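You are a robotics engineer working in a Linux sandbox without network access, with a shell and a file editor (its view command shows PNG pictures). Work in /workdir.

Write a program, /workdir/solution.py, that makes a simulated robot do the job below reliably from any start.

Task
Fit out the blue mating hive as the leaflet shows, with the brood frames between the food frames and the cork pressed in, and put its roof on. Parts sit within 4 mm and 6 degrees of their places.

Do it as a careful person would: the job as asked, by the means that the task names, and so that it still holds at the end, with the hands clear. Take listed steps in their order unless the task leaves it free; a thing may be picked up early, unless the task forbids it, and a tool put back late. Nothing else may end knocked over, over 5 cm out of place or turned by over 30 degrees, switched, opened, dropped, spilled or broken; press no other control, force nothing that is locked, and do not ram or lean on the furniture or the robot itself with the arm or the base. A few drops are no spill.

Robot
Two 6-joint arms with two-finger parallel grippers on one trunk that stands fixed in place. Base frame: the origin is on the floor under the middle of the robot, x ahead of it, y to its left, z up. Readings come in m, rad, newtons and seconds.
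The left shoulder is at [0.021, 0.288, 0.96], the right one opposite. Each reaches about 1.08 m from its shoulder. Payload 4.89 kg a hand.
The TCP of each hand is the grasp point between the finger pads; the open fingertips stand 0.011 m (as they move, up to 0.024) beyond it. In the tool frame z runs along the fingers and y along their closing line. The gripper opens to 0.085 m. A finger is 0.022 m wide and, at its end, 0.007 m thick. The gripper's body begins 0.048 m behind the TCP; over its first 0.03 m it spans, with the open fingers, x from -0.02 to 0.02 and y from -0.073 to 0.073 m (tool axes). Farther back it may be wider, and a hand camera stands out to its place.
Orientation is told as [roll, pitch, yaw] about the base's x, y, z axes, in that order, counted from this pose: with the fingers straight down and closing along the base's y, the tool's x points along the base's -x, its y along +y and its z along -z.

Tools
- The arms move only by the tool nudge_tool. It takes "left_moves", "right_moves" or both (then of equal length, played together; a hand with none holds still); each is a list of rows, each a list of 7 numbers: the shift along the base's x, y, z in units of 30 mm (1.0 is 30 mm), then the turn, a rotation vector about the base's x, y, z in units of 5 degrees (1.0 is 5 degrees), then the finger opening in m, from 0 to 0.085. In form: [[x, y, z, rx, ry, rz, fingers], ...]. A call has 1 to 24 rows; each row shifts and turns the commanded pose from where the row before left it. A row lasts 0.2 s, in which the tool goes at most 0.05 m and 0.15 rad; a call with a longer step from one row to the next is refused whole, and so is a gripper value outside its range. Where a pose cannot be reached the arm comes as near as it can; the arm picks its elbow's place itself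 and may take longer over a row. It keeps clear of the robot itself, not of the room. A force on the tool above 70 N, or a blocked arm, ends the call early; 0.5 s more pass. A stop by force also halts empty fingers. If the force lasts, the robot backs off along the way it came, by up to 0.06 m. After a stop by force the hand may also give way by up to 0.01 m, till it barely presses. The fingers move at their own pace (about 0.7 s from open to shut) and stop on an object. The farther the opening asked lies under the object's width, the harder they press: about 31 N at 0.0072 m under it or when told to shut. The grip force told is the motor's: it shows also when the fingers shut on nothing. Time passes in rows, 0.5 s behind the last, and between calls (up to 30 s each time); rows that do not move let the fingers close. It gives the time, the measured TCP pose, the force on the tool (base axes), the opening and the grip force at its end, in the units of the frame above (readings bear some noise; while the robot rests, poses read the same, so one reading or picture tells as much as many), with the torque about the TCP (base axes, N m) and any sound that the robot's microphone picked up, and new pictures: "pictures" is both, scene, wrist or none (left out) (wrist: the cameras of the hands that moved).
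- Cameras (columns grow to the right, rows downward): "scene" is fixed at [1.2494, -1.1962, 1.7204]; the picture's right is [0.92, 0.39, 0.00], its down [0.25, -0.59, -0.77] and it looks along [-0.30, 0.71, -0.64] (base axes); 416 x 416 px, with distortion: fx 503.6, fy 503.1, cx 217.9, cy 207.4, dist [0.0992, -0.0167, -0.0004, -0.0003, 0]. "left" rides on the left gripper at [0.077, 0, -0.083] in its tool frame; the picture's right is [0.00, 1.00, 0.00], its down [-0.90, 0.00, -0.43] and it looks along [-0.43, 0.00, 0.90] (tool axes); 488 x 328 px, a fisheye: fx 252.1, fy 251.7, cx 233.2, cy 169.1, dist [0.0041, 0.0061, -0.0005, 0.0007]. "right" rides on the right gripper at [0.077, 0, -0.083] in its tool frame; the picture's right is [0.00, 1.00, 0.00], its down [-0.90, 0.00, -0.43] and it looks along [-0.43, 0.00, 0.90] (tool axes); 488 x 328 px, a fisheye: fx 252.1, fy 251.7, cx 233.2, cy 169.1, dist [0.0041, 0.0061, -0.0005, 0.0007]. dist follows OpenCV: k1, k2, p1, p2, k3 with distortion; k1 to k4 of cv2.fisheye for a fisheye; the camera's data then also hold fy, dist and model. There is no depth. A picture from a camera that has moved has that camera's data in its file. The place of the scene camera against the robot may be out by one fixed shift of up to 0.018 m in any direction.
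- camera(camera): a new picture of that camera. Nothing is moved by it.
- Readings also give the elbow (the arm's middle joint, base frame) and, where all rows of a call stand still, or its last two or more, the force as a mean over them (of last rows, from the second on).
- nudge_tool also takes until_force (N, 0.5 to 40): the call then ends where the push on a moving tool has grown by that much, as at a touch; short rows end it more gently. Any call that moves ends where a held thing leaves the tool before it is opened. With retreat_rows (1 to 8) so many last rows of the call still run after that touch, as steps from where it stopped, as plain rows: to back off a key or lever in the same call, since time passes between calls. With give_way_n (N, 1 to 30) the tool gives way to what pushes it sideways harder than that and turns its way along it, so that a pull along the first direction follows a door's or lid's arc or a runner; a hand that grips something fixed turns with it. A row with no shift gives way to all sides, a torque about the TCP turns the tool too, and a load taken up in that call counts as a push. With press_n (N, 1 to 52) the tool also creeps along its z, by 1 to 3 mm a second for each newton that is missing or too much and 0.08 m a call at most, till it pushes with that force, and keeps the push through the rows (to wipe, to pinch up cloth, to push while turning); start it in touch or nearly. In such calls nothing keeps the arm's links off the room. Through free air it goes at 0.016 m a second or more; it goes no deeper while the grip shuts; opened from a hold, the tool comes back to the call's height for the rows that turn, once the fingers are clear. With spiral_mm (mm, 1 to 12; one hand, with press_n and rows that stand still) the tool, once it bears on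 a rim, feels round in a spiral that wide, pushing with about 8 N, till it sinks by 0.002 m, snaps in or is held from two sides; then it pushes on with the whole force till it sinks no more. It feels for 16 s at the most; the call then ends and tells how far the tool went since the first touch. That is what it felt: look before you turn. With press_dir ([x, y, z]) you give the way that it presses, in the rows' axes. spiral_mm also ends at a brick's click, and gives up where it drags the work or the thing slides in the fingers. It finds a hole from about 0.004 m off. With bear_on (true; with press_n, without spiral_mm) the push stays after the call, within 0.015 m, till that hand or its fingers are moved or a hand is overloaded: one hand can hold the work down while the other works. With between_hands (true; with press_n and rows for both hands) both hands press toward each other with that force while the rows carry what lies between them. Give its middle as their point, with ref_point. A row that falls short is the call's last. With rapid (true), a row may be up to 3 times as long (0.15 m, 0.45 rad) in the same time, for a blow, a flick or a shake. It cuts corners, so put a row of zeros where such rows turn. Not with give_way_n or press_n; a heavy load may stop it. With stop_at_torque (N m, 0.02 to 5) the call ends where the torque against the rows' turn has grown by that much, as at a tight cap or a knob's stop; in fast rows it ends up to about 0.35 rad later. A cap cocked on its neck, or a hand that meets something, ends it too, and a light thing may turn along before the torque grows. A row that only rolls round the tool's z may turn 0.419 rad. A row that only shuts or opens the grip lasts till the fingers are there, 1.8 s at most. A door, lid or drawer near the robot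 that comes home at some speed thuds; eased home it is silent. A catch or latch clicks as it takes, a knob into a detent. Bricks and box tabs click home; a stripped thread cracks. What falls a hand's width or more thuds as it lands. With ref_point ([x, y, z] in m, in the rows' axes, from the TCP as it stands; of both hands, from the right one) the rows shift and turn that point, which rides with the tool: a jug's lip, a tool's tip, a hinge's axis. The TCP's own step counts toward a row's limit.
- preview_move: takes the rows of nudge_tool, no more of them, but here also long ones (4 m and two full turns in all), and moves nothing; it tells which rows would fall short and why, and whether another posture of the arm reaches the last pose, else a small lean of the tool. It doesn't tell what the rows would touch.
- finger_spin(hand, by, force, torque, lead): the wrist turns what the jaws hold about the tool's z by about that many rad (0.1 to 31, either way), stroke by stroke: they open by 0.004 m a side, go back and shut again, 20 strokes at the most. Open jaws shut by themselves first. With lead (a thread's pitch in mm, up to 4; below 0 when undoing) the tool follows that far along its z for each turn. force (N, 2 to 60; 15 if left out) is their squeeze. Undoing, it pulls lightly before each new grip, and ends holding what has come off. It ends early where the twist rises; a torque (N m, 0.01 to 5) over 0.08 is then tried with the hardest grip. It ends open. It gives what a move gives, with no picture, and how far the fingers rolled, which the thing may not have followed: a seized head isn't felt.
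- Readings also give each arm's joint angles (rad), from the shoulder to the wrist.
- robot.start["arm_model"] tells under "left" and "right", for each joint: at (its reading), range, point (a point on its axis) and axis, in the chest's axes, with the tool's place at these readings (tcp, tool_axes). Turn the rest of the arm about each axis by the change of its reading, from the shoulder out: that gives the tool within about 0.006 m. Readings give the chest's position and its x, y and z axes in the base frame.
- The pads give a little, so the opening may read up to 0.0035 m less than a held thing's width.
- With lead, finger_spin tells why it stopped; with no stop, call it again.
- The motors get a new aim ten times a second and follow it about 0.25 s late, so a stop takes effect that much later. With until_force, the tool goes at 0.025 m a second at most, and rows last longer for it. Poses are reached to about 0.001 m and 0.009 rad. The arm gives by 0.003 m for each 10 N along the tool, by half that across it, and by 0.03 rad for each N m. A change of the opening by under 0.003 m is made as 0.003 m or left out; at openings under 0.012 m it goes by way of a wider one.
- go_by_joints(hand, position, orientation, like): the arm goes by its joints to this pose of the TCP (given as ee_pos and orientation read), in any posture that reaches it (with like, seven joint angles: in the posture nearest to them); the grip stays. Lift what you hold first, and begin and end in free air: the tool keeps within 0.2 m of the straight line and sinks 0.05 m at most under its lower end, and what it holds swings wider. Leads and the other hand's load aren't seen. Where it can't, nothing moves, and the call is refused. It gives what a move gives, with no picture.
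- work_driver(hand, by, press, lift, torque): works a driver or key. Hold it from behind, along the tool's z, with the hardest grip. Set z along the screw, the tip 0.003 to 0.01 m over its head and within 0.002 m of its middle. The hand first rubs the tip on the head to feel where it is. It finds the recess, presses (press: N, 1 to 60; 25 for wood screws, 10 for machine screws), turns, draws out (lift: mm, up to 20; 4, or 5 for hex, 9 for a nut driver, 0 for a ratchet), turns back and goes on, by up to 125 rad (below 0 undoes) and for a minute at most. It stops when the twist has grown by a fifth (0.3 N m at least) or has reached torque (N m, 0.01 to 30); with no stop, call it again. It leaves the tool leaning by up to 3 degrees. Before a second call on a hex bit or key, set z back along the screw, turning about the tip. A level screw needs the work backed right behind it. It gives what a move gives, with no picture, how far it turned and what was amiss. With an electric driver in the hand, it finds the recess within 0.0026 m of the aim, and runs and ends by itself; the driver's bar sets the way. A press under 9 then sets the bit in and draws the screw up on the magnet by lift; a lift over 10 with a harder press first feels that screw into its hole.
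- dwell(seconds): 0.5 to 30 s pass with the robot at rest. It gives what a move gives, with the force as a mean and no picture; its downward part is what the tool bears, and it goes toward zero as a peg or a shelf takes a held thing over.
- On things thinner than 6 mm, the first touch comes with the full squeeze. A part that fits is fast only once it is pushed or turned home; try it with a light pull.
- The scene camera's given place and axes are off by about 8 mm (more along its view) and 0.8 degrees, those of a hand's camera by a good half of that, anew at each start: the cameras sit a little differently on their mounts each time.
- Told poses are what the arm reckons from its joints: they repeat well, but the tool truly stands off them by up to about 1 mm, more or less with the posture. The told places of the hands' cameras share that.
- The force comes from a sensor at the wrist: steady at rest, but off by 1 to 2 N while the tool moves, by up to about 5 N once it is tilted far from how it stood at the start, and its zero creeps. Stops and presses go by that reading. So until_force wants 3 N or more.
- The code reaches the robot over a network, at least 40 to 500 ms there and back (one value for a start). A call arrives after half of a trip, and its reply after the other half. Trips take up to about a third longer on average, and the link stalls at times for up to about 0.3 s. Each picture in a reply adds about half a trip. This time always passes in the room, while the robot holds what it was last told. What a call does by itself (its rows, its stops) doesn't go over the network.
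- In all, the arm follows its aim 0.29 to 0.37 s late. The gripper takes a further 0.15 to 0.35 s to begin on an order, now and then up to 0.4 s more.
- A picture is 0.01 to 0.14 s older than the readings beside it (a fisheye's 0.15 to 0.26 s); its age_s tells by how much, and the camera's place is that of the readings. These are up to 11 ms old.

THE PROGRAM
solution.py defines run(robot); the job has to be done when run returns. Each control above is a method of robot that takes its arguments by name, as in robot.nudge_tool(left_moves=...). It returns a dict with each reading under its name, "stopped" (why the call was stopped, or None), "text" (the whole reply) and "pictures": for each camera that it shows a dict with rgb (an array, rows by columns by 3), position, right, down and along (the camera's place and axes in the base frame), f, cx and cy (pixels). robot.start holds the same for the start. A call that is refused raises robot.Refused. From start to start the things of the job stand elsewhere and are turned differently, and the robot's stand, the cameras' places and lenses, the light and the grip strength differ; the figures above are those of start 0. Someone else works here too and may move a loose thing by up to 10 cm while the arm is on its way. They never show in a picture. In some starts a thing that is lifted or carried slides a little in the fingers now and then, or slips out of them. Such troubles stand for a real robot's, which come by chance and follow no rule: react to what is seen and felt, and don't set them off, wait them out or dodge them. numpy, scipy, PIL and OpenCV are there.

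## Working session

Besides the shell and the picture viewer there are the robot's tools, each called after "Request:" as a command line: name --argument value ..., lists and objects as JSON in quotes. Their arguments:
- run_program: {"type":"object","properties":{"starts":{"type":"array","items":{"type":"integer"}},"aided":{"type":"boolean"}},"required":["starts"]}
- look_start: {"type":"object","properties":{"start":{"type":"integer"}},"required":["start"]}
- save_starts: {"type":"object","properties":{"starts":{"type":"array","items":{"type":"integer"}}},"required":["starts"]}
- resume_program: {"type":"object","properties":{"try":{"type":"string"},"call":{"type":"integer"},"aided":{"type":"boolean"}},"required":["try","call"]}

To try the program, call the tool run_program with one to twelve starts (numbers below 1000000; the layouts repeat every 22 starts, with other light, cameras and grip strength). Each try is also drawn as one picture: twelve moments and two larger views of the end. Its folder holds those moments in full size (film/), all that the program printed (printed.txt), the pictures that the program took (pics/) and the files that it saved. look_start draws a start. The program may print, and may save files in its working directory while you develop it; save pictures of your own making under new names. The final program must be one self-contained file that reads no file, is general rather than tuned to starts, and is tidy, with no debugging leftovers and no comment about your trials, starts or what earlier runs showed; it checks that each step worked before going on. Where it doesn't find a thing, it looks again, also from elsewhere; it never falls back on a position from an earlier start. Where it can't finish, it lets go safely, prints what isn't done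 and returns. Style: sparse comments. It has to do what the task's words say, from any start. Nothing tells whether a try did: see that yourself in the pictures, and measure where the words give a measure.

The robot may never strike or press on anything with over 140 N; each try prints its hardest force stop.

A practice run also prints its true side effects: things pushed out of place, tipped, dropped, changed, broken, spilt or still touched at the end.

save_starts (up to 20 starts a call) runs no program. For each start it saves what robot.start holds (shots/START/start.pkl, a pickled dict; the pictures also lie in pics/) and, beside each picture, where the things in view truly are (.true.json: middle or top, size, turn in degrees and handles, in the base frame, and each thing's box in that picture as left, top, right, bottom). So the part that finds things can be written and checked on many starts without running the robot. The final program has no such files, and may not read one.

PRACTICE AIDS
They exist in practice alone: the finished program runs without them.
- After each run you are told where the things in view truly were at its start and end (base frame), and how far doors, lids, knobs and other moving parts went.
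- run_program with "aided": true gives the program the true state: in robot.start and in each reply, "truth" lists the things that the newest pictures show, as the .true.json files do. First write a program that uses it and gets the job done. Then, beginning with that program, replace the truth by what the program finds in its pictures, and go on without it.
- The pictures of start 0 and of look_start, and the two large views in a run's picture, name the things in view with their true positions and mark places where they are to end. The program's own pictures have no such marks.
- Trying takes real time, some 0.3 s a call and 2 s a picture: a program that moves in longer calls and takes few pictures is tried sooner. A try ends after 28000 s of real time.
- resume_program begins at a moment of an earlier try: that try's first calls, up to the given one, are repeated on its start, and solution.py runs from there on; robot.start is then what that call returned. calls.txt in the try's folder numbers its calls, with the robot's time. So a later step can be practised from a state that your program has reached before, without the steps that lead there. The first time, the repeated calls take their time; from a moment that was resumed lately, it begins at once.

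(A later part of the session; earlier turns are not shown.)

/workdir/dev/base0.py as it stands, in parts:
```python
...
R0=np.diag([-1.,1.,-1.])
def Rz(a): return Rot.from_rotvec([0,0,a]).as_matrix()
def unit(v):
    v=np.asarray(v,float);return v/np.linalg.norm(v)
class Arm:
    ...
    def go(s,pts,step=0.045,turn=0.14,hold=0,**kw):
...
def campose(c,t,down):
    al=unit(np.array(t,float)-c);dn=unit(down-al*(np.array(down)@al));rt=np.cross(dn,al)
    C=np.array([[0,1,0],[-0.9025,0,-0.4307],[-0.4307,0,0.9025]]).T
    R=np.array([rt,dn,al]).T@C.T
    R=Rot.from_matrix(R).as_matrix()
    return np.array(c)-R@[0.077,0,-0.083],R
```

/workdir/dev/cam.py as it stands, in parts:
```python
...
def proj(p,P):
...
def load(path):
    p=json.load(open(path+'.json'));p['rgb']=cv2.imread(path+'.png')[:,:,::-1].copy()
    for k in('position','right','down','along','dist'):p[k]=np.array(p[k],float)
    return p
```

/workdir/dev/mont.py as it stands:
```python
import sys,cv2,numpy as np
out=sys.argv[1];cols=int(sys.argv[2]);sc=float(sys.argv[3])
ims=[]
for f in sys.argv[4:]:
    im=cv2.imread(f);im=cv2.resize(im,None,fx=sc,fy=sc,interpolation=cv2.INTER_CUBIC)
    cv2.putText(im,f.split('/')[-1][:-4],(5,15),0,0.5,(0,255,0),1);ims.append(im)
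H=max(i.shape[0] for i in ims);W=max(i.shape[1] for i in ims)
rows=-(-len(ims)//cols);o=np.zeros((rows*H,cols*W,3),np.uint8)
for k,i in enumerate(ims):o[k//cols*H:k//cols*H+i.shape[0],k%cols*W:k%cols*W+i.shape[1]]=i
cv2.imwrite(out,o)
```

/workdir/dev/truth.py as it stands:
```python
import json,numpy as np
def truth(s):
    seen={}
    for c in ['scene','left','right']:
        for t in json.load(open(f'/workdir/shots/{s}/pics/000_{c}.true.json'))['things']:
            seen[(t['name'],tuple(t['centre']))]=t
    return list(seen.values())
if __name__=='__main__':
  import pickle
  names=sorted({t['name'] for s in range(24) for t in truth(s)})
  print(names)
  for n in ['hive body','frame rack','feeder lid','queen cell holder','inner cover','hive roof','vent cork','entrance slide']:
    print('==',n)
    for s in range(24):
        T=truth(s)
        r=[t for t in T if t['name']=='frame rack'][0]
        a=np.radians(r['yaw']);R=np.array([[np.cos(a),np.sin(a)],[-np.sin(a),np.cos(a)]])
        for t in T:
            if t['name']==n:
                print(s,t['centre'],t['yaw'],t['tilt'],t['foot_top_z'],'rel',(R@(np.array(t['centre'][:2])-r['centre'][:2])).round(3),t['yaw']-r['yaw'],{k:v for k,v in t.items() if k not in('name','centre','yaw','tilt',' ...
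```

View /workdir/view/m.png

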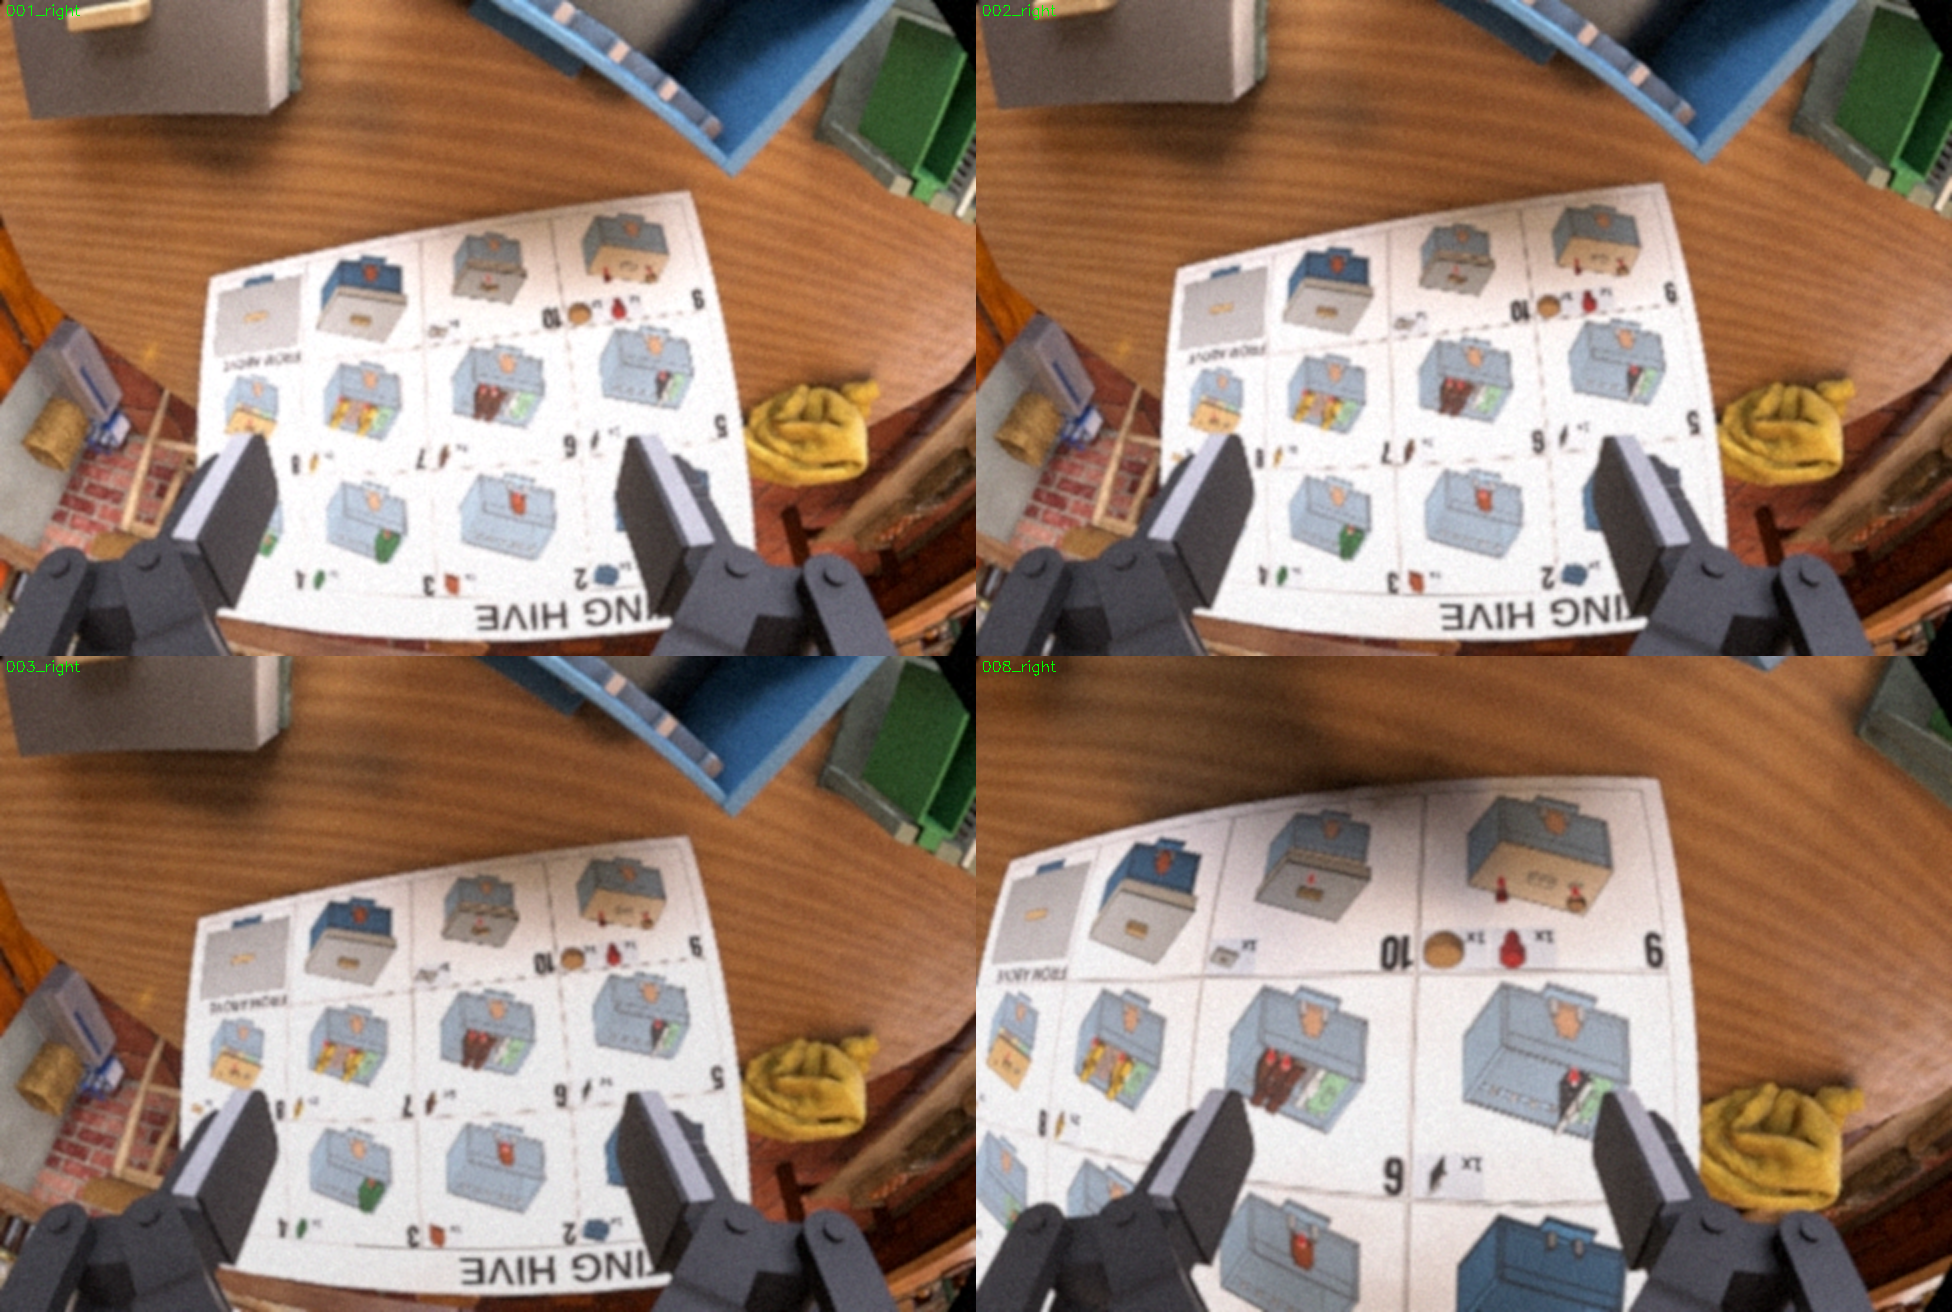

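View /workdir/runs/004_start0/film.png

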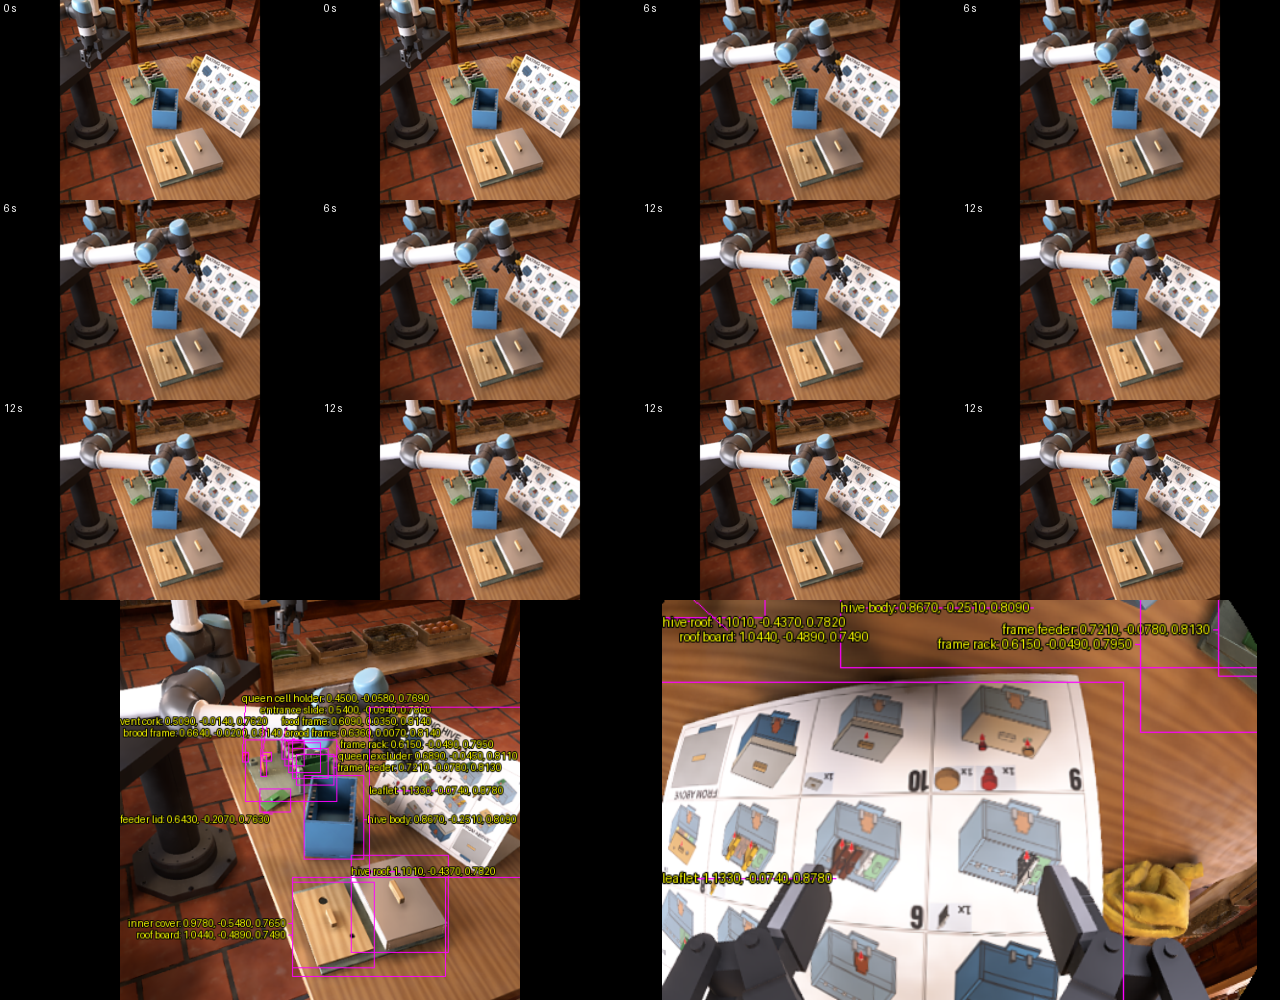

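```bash
cd /workdir; cat >> dev/base0.py <<'E'
class Kin:
    def __init__(s,start,hand):
        m=start['arm_model'][hand];ix=[i for i,a in enumerate(m['axis']) if np.linalg.norm(a)>0.5];s.ix=ix
        C=np.array(start['chest axes']).T;c=np.array(start['chest position'])
        s.q0=np.array(m['at'])[ix];s.lim=np.array(m['range'])[ix]
        s.pt=np.array(m['point'])[ix]@C.T+c;ax=np.array(m['axis'])[ix]@C.T;s.ax=ax/np.linalg.norm(ax,axis=1,keepdims=True)
        s.tcp=C@m['tcp']+c;s.R=C@np.array(m['tool_axes']).T
    def fk(s,q):
        Rs=Rot.from_rotvec(s.ax*(q-s.q0)[:,None]).as_matrix()
        R=np.eye(3);t=np.zeros(3);P=[];A=[]
        for i in range(6):
            P.append(R@s.pt[i]+t);A.append(R@s.ax[i])
            t=R@(s.pt[i]-Rs[i]@s.pt[i])+t;R=R@Rs[i]
        return R@s.tcp+t,R@s.R,np.array(P),np.array(A)
    def ik(s,p,R,q,n=40):
        q=q.copy()
        for _ in range(n):
            a,B,P,A=s.fk(q);e=np.r_[p-a,0.3*Rot.from_matrix(R@B.T).as_rotvec()]
            if np.linalg.norm(e)<1e-4:break
            J=np.vstack([np.cross(A,a-P).T,0.3*A.T])
            d=np.linalg.solve(J.T@J+1e-4*np.eye(6),J.T@e);d*=min(1,0.3/np.abs(d).max())
            q=np.clip(q+d,s.lim[:,0]+[0,0,0.05,0,0,0],s.lim[:,1])
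        return q,np.linalg.norm(e)
E
cat > /tmp/t.py <<'E'
import sys;sys.path.insert(0,'/workdir/dev')
from base0 import *;from cam import *
d=pickle.load(open('shots/0/start.pkl','rb'))
K=Kin(d,'right')
print(K.fk(np.array([0.147, 1.278, 0.195, 1.796, 1.363, -0.829]))[:2], Rot.from_euler('xyz',[-0.11, -0.368, 1.03]).as_matrix()@R0)
print(json.load(open('runs/004_start0/pics/008_right.true.json'))['things'][-2:]) if 0 else 0
pts={2:[(1089-832,144),(1181-832,245)],5:[(650-416,581-416),(738-416,655-416)],12:[(131,616-416),(222,542-416)],13:[(650-416,586-416),(738-416,657-416)],15:[(1511-1248,593-416),(1647-1248,659-416)],17:[(462-416,650-416),(565-416,549-416)],20:[(260,562-416),(356,650-416)],6:[(1096-832,600-416),(1210-832,688-416)],9:[(494-416,214),(616-416,129)]}
for s,v in pts.items():
    P=onz(load(f'shots/{s}/pics/000_scene'),v,0.745);print(s,P[:,:2].round(3).tolist(),np.linalg.norm(P[:,:2]-[0.06,-0.42],axis=1).round(3))
E
python3 /tmp/t.py; cat runs/004_start0/calls.txt | cut -c1-300
```

```text
(array([ 0.98946338, -0.09611014,  0.92844678]), array([[-0.48010249, -0.83229445,  0.27711471],
       [-0.80047033,  0.54488285,  0.24972959],
       [-0.35884361, -0.10192719, -0.92782645]])) [[-0.48035106 -0.83178595  0.27819957]
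 [-0.79990172  0.54556442  0.2500334 ]
 [-0.35975006 -0.1024285  -0.92740946]]
2 [[0.87, -0.007], [1.144, -0.336]] [0.909 1.087]
5 [[0.768, -0.091], [1.018, -0.374]] [0.781 0.96 ]
12 [[0.852, -0.051], [1.137, -0.341]] [0.873 1.08 ]
13 [[0.782, -0.073], [1.031, -0.37]] [0.801 0.973]
15 [[0.877, -0.086], [1.162, -0.393]] [0.883 1.102]
17 [[0.946, 0.042], [1.094, -0.321]] [0.999 1.039]
20 [[0.86, 0.001], [1.115, -0.342]] [0.904 1.058]
6 [[0.901, -0.017], [1.219, -0.301]] [0.933 1.165]
9 [[0.863, 0.128], [1.131, -0.186]] [0.972 1.097]
1 3.5 s nudge_tool
2 4.6 s nudge_tool
3 5.8 s nudge_tool
4 7.0 s nudge_tool
5 8.2 s nudge_tool
6 9.5 s nudge_tool
7 11.7 s nudge_tool
```

```bash
cd /workdir; cat dev/base0.py > solution.py; cat >> solution.py <<'E'
def run(robot):
    A=Arm(robot,'right');K=Kin(robot.start,'right')
    def q():return np.array(A.last['right_joint angles'])[K.ix]
    a=np.array([0.782,-0.073,0.745]);b=np.array([1.031,-0.37,0.745]);u=unit(b-a);n=np.array([u[1],-u[0],0])
    up=unit(-n*0.57+np.array([0,0,0.82]));nn=np.cross(u,up)
    A.go([(A.p+[0.1,0,0.05],A.R,None)])
    for (s,h,d) in [(0.5,0.17,0.28),(0.14,0.22,0.15),(0.38,0.22,0.15),(0.62,0.22,0.15),(0.86,0.22,0.17),(0.86,0.135,0.17),(0.62,0.135,0.14),(0.38,0.135,0.14),(0.14,0.135,0.14),(0.14,0.06,0.16),(0.38,0.06,0.16),(0.62,0.06,0.18)]:
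        t=a+(b-a)*s+up*(h+0.02)
        for sh in [0,0.1,0.2,0.3,0.4,0.5,0.7]:
            c=t+unit(nn+np.array([-sh,0,0.1+(0.4 if h<0.1 else 0)]))*d
            p,Q=campose(c,t,up)
            _,e=K.ik(p+[0.01,0,0],Q,q(),100)
            if e<1e-3:break
        print(s,h,sh,e,p.round(3))
        if e<1e-3:
            r=A.go([(p,Q,None)],hold=2,pictures='wrist',until_force=8) if 0 else A.go([(p,Q,None)],hold=2,pictures='wrist')
    print([t for t in r['truth'] if t['name'] in('leaflet','roof board')])
E
```

```text
(no output)
```

Request:
run_program --starts '[13]' --aided true

```text
start 13: the program ran to its end; ended at 28 s after 13 calls; force stops 0; side effects: none; picture: runs/005_start13/film.png
truly, at the start (base frame, m): hive body middle [0.758, -0.367, 0.809], turned 48.0 degrees; frame feeder middle [0.651, -0.148, 0.813], turned -45.0 degrees; queen excluder middle [0.618, -0.116, 0.811], turned -45.0 degrees; food frame middle [0.511, -0.008, 0.814], turned -45.0 degrees; brood frame middle [0.566, -0.064, 0.814], turned -45.0 degrees; brood frame middle [0.593, -0.091, 0.814], turned -45.0 degrees; food frame middle [0.538, -0.036, 0.814], turned -45.0 degrees; feeder lid middle [0.504, -0.276, 0.763], turned -27.0 degrees; entrance slide middle [0.469, -0.165, 0.786], turned -45.0 degrees; inner cover middle [0.938, -0.676, 0.765], turned 136.0 degrees; queen cell holder middle [0.444, -0.218, 0.761], turned 127.0 degrees; hive roof middle [1.115, -0.553, 0.782], turned 171.0 degrees; vent cork middle [0.438, -0.085, 0.762], turned -45.0 degrees; frame rack middle [0.544, -0.12, 0.795], turned -45.0 degrees
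truly, at the end (base frame, m): hive body middle [0.758, -0.367, 0.809], turned 48.0 degrees; frame feeder middle [0.651, -0.148, 0.813], turned -45.0 degrees; queen excluder middle [0.618, -0.116, 0.811], turned -45.0 degrees; food frame middle [0.511, -0.008, 0.814], turned -45.0 degrees; brood frame middle [0.566, -0.064, 0.814], turned -45.0 degrees; brood frame middle [0.593, -0.091, 0.814], turned -45.0 degrees; food frame middle [0.538, -0.036, 0.814], turned -45.0 degrees; feeder lid middle [0.504, -0.276, 0.763], turned -27.0 degrees; entrance slide middle [0.469, -0.165, 0.786], turned -45.0 degrees; inner cover middle [0.938, -0.676, 0.765], turned 136.0 degrees; queen cell holder middle [0.444, -0.218, 0.761], turned 127.0 degrees; hive roof middle [1.115, -0.553, 0.782], turned 171.0 degrees; vent cork middle [0.438, -0.085, 0.762], turned -45.0 degrees; leaflet middle [0.98, -0.131, 0.878], turned -48.0 degrees; frame rack middle [0.544, -0.12, 0.795], turned -45.0 degrees; roof board middle [0.993, -0.57, 0.749], turned -41.0 degrees
right err [ 0.3 -0.3 -0.2] [-0.    0.17  0.  ] stop None F [0.1, 0.1, -0.4] gap 0.085
0.5 0.17 0 1.129752206607148e-05 [ 0.904 -0.224  1.036]
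right err [-0.   0.3  0.6] [0.21 0.07 0.11] stop None F [-0.8, 0.2, -1.0] gap 0.085
0.14 0.22 0 6.102694333331633e-05 [ 0.913 -0.034  0.995]
right err [-0.3 -0.2  0.5] [ 0.16 -0.2  -0.27] stop None F [-0.7, 0.3, -0.4] gap 0.085
0.38 0.22 0 6.543729101852358e-06 [ 0.973 -0.105  0.995]
right err [ 0.2 -0.1 -0.1] [-0.01  0.33  0.11] stop None F [-0.3, 0.2, -1.1] gap 0.085
0.62 0.22 0.2 5.1700397543286305e-05 [ 1.027 -0.175  0.993]
right err [ 0.2  0.  -0.1] [-0.05 -0.24 -0.13] stop None F [-0.8, 0.6, -1.2] gap 0.085
0.86 0.22 0.5 1.437739816193692e-05 [ 1.064 -0.252  1.001]
right err [-0.3 -0.3 -0.2] [-0.12  0.06  0.08] stop None F [-0.2, 0.9, -1.8] gap 0.085
0.86 0.135 0.1 7.930344105313424e-05 [ 1.039 -0.288  0.936]
right err [-0.   0.6  0.2] [-0.02 -0.06  0.04] stop None F [-0.7, 0.1, -0.4] gap 0.085
0.62 0.135 0 7.636908991012312e-06 [ 1.002 -0.202  0.919]
right err [ 0.6 -0.  -0.3] [-0.11 -0.27 -0.22] stop None F [-0.6, -0.2, -0.6] gap 0.085
0.38 0.135 0 4.711859388721122e-06 [ 0.942 -0.131  0.919]
right err [-0.8  0.2 -0.1] [0.25 0.1  0.14] stop None F [-0.5, 0.1, -0.8] gap 0.085
0.14 0.135 0 8.148511353980064e-07 [ 0.882 -0.06   0.919]
right err [ 0.7 -0.6 -0.1] [-0.09  0.11  0.25] stop None F [-0.6, 0.1, -0.7] gap 0.085
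0.14 0.06 0 7.191922189974713e-05 [ 0.848 -0.088  0.872]
right err [ 0.   0.4 -0. ] [ 0.09  0.07 -0.25] stop None F [-0.3, 0.3, -0.5] gap 0.085
0.38 0.06 0 3.1859572803585394e-06 [ 0.908 -0.16   0.872]
right err [-0.3 -0.2  0.1] [ 0.09  0.07 -0.25] stop None F [-0.3, 0.1, -0.6] gap 0.085
0.62 0.06 0 1.87905743538822e-05 [ 0.958 -0.239  0.888]
right err [ 0.5  0.  -0. ] [-0.4   0.04  0.24] stop None F [-0.4, 0.4, -0.1] gap 0.085
[{'name': 'leaflet', 'centre': [0.98, -0.131, 0.878], 'size': [0.42, 0.193, 0.265], 'yaw': -48.0, 'tilt': 0, 'foot_top_z': [0.745, 1.01]}, {'name': 'roof board', 'centre': [0.993, -0.57, 0.749], 'size': [0.235, 0.3, 0.008], 'yaw': -41.0, 'tilt': 0, 'foot_top_z': [0.745, 0.753]}]
```

```bash
cd /workdir; ls runs/005_start13/pics/*right.png; cat > /tmp/t.py <<'E'
import sys,glob;sys.path.insert(0,'/workdir/dev')
from base0 import *;from cam import *
fs=sorted(glob.glob('runs/005_start13/pics/*right.png'))[1:]
a=np.radians(-48);u=np.array([np.cos(a),np.sin(a),0]);n=np.array([u[1],-u[0],0])
c=np.array([0.98,-0.131,0.878]);up=unit(-n*0.186+np.array([0,0,0.265]))
out=[]
for f in fs[1:]:
    p=load(f[:-4]);nn=np.cross(u,up)
    t=p['position']+p['along']*((c-p['position'])@nn)/(p['along']@nn)
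    X,Y=np.meshgrid(np.linspace(-0.065,0.065,480),np.linspace(0.055,-0.055,406))
    uv=proj(p,t+X[...,None]*u+Y[...,None]*up).astype(np.float32)
    out.append(cv2.remap(p['rgb'][:,:,::-1],uv,None,cv2.INTER_CUBIC))
out.append(out[0]*0)
o=out
cv2.imwrite('view/m.png',np.vstack([np.hstack(o[:4]),np.hstack(o[4:8][::-1]),np.hstack(o[8:12])]))
E
python3 /tmp/t.py
```

```text
runs/005_start13/pics/000_right.png
runs/005_start13/pics/002_right.png
runs/005_start13/pics/003_right.png
runs/005_start13/pics/005_right.png
runs/005_start13/pics/006_right.png
runs/005_start13/pics/007_right.png
runs/005_start13/pics/009_right.png
runs/005_start13/pics/010_right.png
runs/005_start13/pics/011_right.png
runs/005_start13/pics/013_right.png
runs/005_start13/pics/014_right.png
runs/005_start13/pics/015_right.png
runs/005_start13/pics/017_right.png
```

View /workdir/view/m.png

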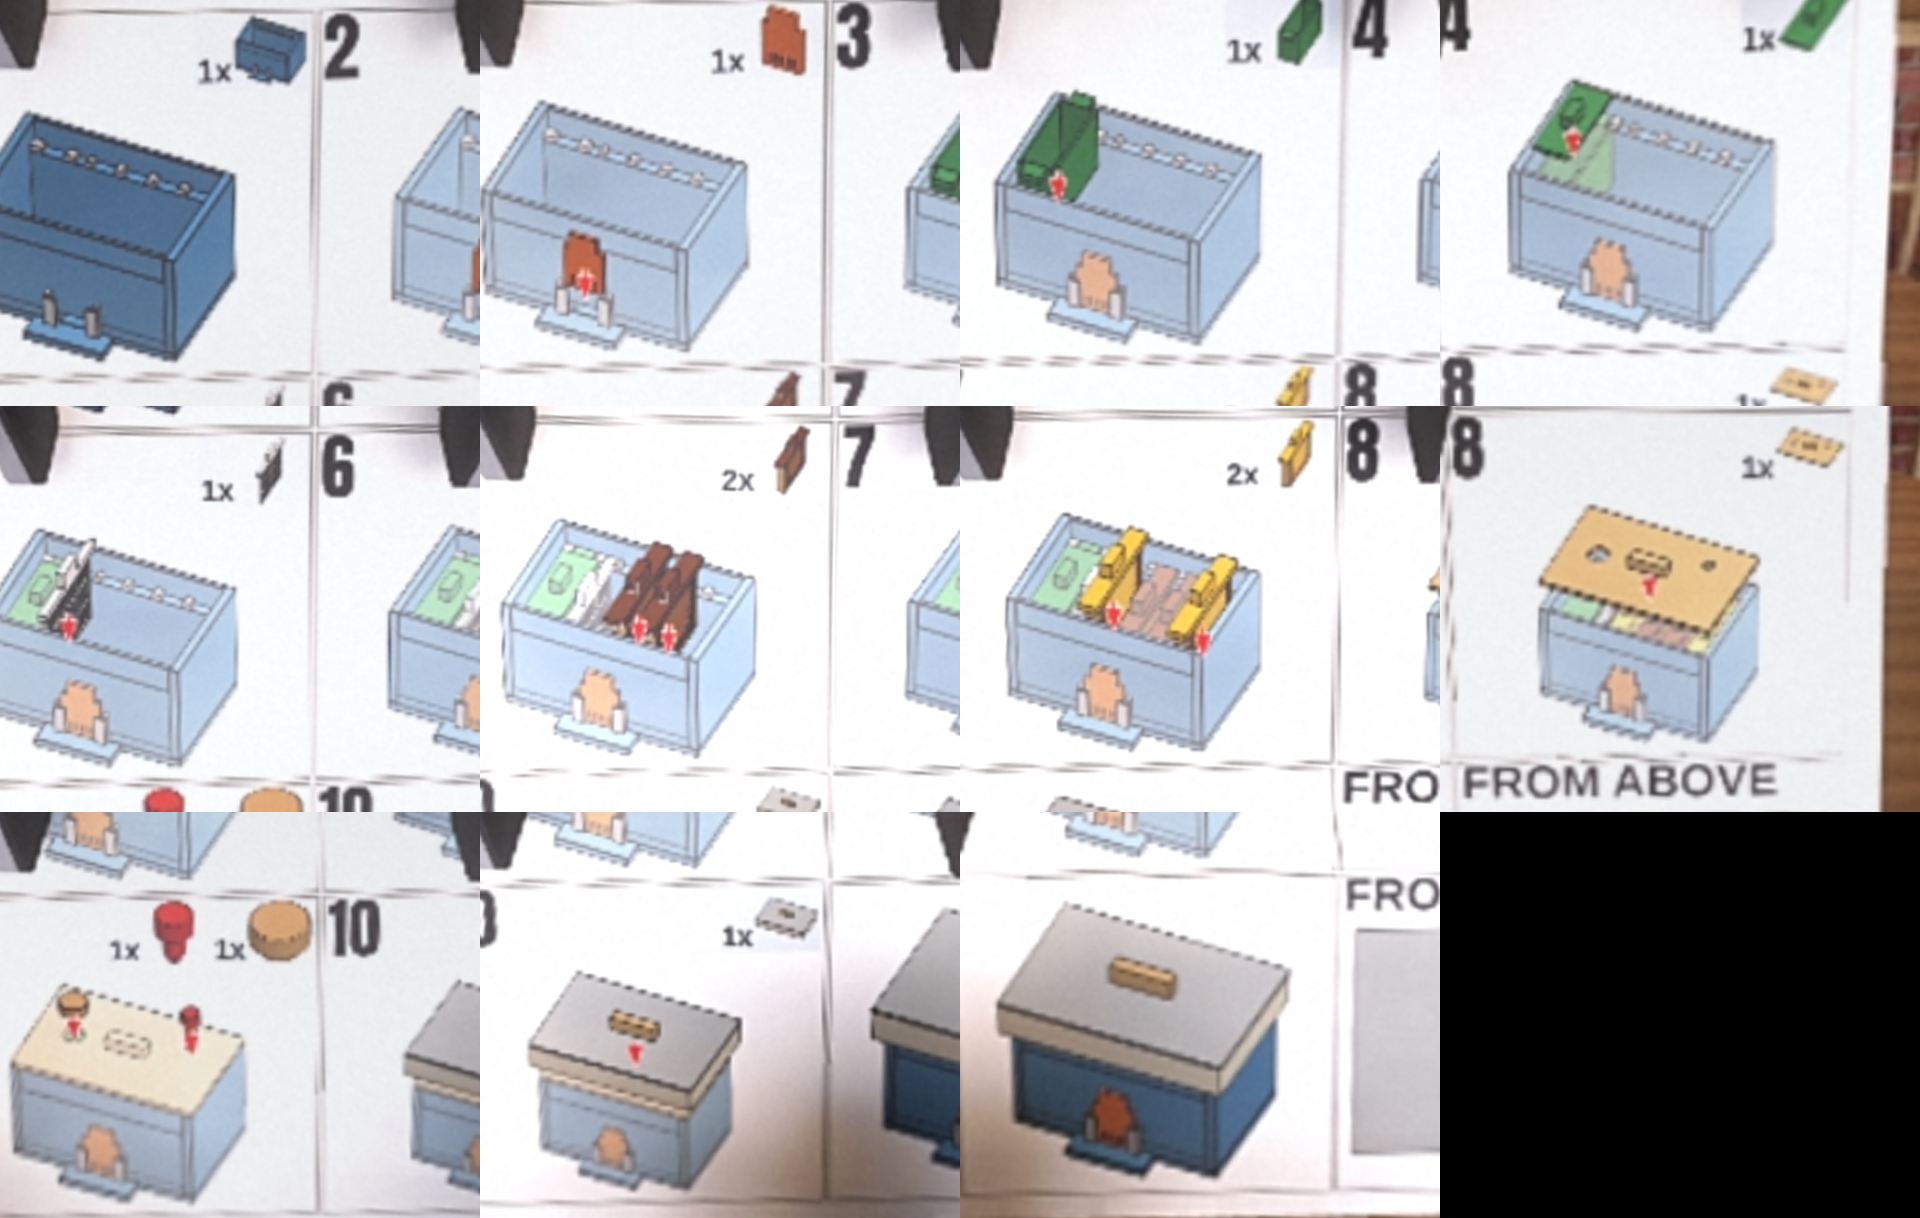

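```bash
cd /workdir
cat dev/base0.py > solution.py; cat >> solution.py <<'E'
def run(robot):
    A=Arm(robot,'right');K=Kin(robot.start,'right')
    def q():return np.array(A.last['right_joint angles'])[K.ix]
    T={t['name']:t for t in robot.start['truth']}
    def fr(n):
        t=T[n];return np.array([*t['centre'][:2],0.745]),Rz(np.radians(t['yaw']))
    def look(F,c,t,dn,via=None):
        o,R=F
        p,Q=campose(o+R@c,o+R@t,R@np.array(dn,float))
        _,e=K.ik(p,Q,q(),100)
        print(c,t,'ik',round(e,4),p.round(3))
        if e<1e-3:
            z=max(A.p[2],p[2],0.95)
            A.go([([*A.p[:2],z],A.R,None),([*p[:2],z],Q,None),(p,Q,None)],hold=3,pictures='wrist')
    H=fr('hive body')
    look(H,[0,0.013,0.30],[0,0.013,0.1],[0,-1,0])
    look(H,[0,0.06,0.25],[0,-0.03,0.1],[0,-1,0])
    look(H,[-0.05,0.013,0.25],[-0.05,0.013,0.1],[0,-1,0])
    look(H,[0.05,0.013,0.25],[0.05,0.013,0.1],[0,-1,0])
    look(H,[0,-0.075,0.2],[0,-0.085,0.0],[0,-1,0])
    look(H,[-0.05,-0.11,0.15],[0,-0.075,0.0],[1,-0.5,0])
    look(H,[0,0.013,0.30],[0,0.013,0.1],[1,0,0])
    look(H,[-0.1,0.013,0.26],[0,0.013,0.1],[1,0,0])
    G=fr('frame rack')
    look(G,[0,0.0,0.33],[0,0.0,0.1],[0,1,0])
    look(G,[-0.05,0.055,0.25],[-0.05,0.055,0.1],[0,1,0])
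    look(G,[0.06,0.055,0.25],[0.06,0.055,0.1],[0,1,0])
    look(G,[0.06,-0.1,0.2],[0.06,0.03,0.08],[0,1,0])
    look(G,[-0.06,-0.2,0.14],[-0.06,-0.08,0.02],[0,1,0])
    look(G,[0.04,-0.22,0.12],[0.04,-0.14,0.02],[0,1,0])
    look(G,[-0.06,-0.08,0.2],[-0.06,-0.08,0.02],[0,1,0])
    look(G,[-0.22,0.05,0.18],[-0.1,0.05,0.07],[1,0,0])
    look(G,[-0.19,-0.08,0.13],[-0.06,-0.08,0.02],[1,0,0])
    C=fr('inner cover')
    look(C,[0.06,0,0.22],[0,0,0.02],[-1,0,0])
    look(C,[0.06,0.06,0.15],[0,0,0.02],[-1,-1,0])
    C=fr('hive roof')
    look(C,[0.16,0,0.2],[0,0,0.04],[-1,0,0])
E
```

```text
(no output)
```

Request:
run_program --starts '[13]' --aided true

```text
start 13: the program ran to its end; ended at 58 s after 19 calls; force stops 0; side effects: none; picture: runs/006_start13/film.png
truly, at the start (base frame, m): hive body middle [0.758, -0.367, 0.809], turned 48.0 degrees; frame feeder middle [0.651, -0.148, 0.813], turned -45.0 degrees; queen excluder middle [0.618, -0.116, 0.811], turned -45.0 degrees; food frame middle [0.511, -0.008, 0.814], turned -45.0 degrees; brood frame middle [0.566, -0.064, 0.814], turned -45.0 degrees; brood frame middle [0.593, -0.091, 0.814], turned -45.0 degrees; food frame middle [0.538, -0.036, 0.814], turned -45.0 degrees; feeder lid middle [0.504, -0.276, 0.763], turned -27.0 degrees; entrance slide middle [0.469, -0.165, 0.786], turned -45.0 degrees; inner cover middle [0.938, -0.676, 0.765], turned 136.0 degrees; queen cell holder middle [0.444, -0.218, 0.761], turned 127.0 degrees; hive roof middle [1.115, -0.553, 0.782], turned 171.0 degrees; vent cork middle [0.438, -0.085, 0.762], turned -45.0 degrees; frame rack middle [0.544, -0.12, 0.795], turned -45.0 degrees
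truly, at the end (base frame, m): hive body middle [0.758, -0.367, 0.809], turned 48.0 degrees; frame feeder middle [0.651, -0.148, 0.813], turned -45.0 degrees; queen excluder middle [0.618, -0.116, 0.811], turned -45.0 degrees; food frame middle [0.511, -0.008, 0.814], turned -45.0 degrees; brood frame middle [0.566, -0.064, 0.814], turned -45.0 degrees; brood frame middle [0.593, -0.091, 0.814], turned -45.0 degrees; food frame middle [0.538, -0.036, 0.814], turned -45.0 degrees; feeder lid middle [0.504, -0.276, 0.763], turned -27.0 degrees; entrance slide middle [0.469, -0.165, 0.786], turned -45.0 degrees; inner cover middle [0.938, -0.676, 0.765], turned 136.0 degrees; queen cell holder middle [0.444, -0.218, 0.761], turned 127.0 degrees; hive roof middle [1.115, -0.553, 0.782], turned 171.0 degrees; vent cork middle [0.438, -0.085, 0.762], turned -45.0 degrees; roof board middle [0.993, -0.57, 0.749], turned -41.0 degrees; frame rack middle [0.544, -0.12, 0.795], turned -45.0 degrees
28  0.08 -0.05] stop None F [0.1, 0.2, 2.4] gap 0.085
[0.05, 0.013, 0.25] [0.05, 0.013, 0.1] ik 0.0 [ 0.807 -0.344  0.887]
right err [-0.3  0.6  0.3] [ 0.11 -0.27 -0.01] stop None F [-0.7, 0.4, 2.4] gap 0.085
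[0, -0.075, 0.2] [0, -0.085, 0.0] ik 0.0 [ 0.843 -0.443  0.839]
right err [ 0.3 -0.3 -0.2] [-0.05  0.1  -0.07] stop None F [-0.1, -0.1, 1.3] gap 0.085
[-0.05, -0.11, 0.15] [0, -0.075, 0.0] ik 0.0 [ 0.843 -0.427  0.801]
right err [-0.1 -0.5  0.3] [0.15 0.08 0.29] stop None F [-0.1, 0.0, 1.0] gap 0.085
[0, 0.013, 0.3] [0, 0.013, 0.1] ik 0.0 [ 0.771 -0.333  0.937]
right err [ 0.5  0.1 -0.5] [ 0.08  0.07 -0.04] stop None F [1.1, 0.0, 0.1] gap 0.085
[-0.1, 0.013, 0.26] [0, 0.013, 0.1] ik 0.0 [ 0.739 -0.369  0.931]
right err [-0.2 -0.1  0.6] [-0.3   0.12 -0.11] stop None F [0.4, 0.3, 0.0] gap 0.085
[0, 0.0, 0.33] [0, 0.0, 0.1] ik 0.0 [ 0.568 -0.096  0.967]
right err [ 20.8 -33.9  -1.2] [ 3.06 -2.3   0.09] stop None F [5.9, -5.1, -1.4] gap 0.085
[-0.05, 0.055, 0.25] [-0.05, 0.055, 0.1] ik 0.0 [ 0.571 -0.022  0.887]
right err [  17.4 -107.6   78.9] [ 3.14 -2.23  0.05] stop None F [6.0, -5.4, -2.0] gap 0.085
[0.06, 0.055, 0.25] [0.06, 0.055, 0.1] ik 0.0 [ 0.649 -0.1    0.887]
right err [-58.8 -29.1  79.2] [ 3.19 -2.5   0.29] stop None F [3.7, -5.7, -1.7] gap 0.085
[0.06, -0.1, 0.2] [0.06, 0.03, 0.08] ik 0.0001 [ 0.588 -0.161  0.896]
right err [-0.2  0.9  0.6] [-0.23 -0.3  -0.17] stop None F [-0.6, 0.2, -0.4] gap 0.085
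[-0.06, -0.2, 0.14] [-0.06, -0.08, 0.02] ik 0.0 [ 0.431 -0.148  0.832]
right err [ 0.1  0.6 -0.5] [-0.05  0.2  -0.39] stop None F [-0.3, 0.4, -0.2] gap 0.085
[0.04, -0.22, 0.12] [0.04, -0.14, 0.02] ik 0.0 [ 0.483 -0.237  0.802]
right err [0.  0.1 0.2] [ 0.18 -0.18  0.21] stop None F [-0.1, 0.0, 0.2] gap 0.085
[-0.06, -0.08, 0.2] [-0.06, -0.08, 0.02] ik 0.0 [ 0.469 -0.11   0.837]
right err [  3.9 -31.5 113.3] [ 6.55 -6.76  0.15] stop None F [0.6, -0.1, 0.1] gap 0.085
[-0.22, 0.05, 0.18] [-0.1, 0.05, 0.07] ik 0.0 [ 0.496 -0.002  0.877]
right err [-15.3 -95.7  73.2] [-0.18 28.65 58.93] stop None F [0.4, -0.4, -0.2] gap 0.085
[-0.19, -0.08, 0.13] [-0.06, -0.08, 0.02] ik 0.0001 [ 0.427 -0.116  0.831]
right err [-0.7 -0.4  0.2] [-0.11 -0.11  0.08] stop None F [0.7, 0.0, -1.5] gap 0.085
[0.06, 0, 0.22] [0, 0, 0.02] ik 0.9469 [ 0.94  -0.678  0.871]
[0.06, 0.06, 0.15] [0, 0, 0.02] ik 0.0 [ 0.94  -0.676  0.823]
right err [ 1.1 -0.1 -0.3] [-0.    0.    0.09] stop None F [0.1, 0.1, -0.4] gap 0.085
[0.16, 0, 0.2] [0, 0, 0.04] ik 0.2058 [ 1.056 -0.544  0.892]
```

```bash
cd /workdir; F=($(ls runs/006_start13/pics/*right.png)); echo ${F[@]##*/}; python3 dev/mont.py view/m.png 2 2 ${F[1]} ${F[2]} ${F[5]} ${F[6]};  python3 dev/mont.py view/m2.png 2 2 ${F[3]} ${F[4]} ${F[7]} ${F[8]}
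```

```text
000_right.png 001_right.png 002_right.png 004_right.png 005_right.png 007_right.png 008_right.png 010_right.png 011_right.png 013_right.png 014_right.png 015_right.png 017_right.png 018_right.png 020_right.png 021_right.png 023_right.png 024_right.png 028_right.png
```

View /workdir/view/m.png

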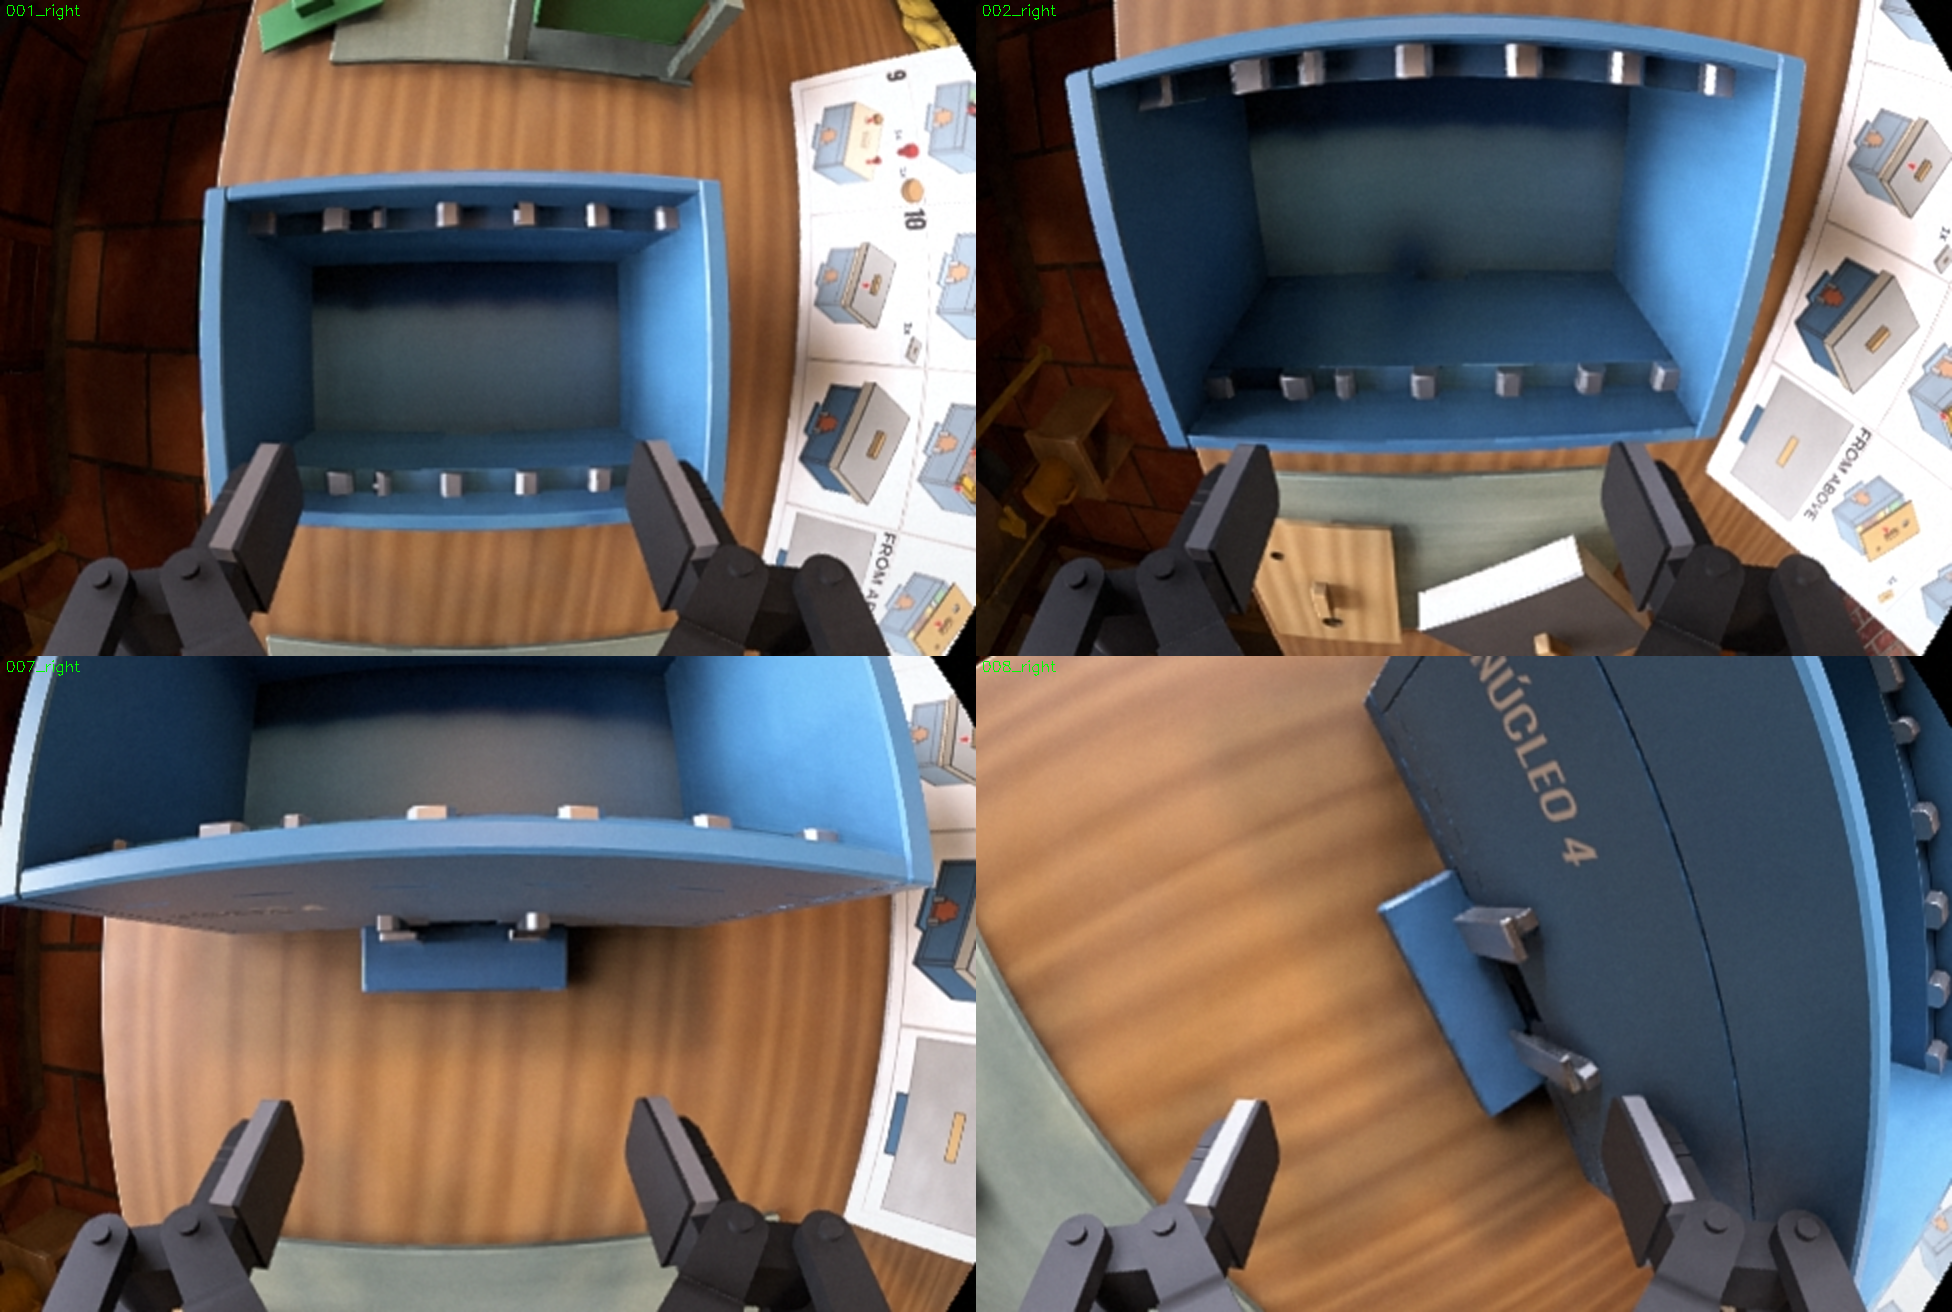

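```bash
cd /workdir; F=($(ls runs/006_start13/pics/*right.png)); python3 dev/mont.py view/m.png 2 2 ${F[9]} ${F[12]} ${F[13]} ${F[14]};  python3 dev/mont.py view/m2.png 2 2 ${F[17]} ${F[18]}
```

```text
(no output)
```

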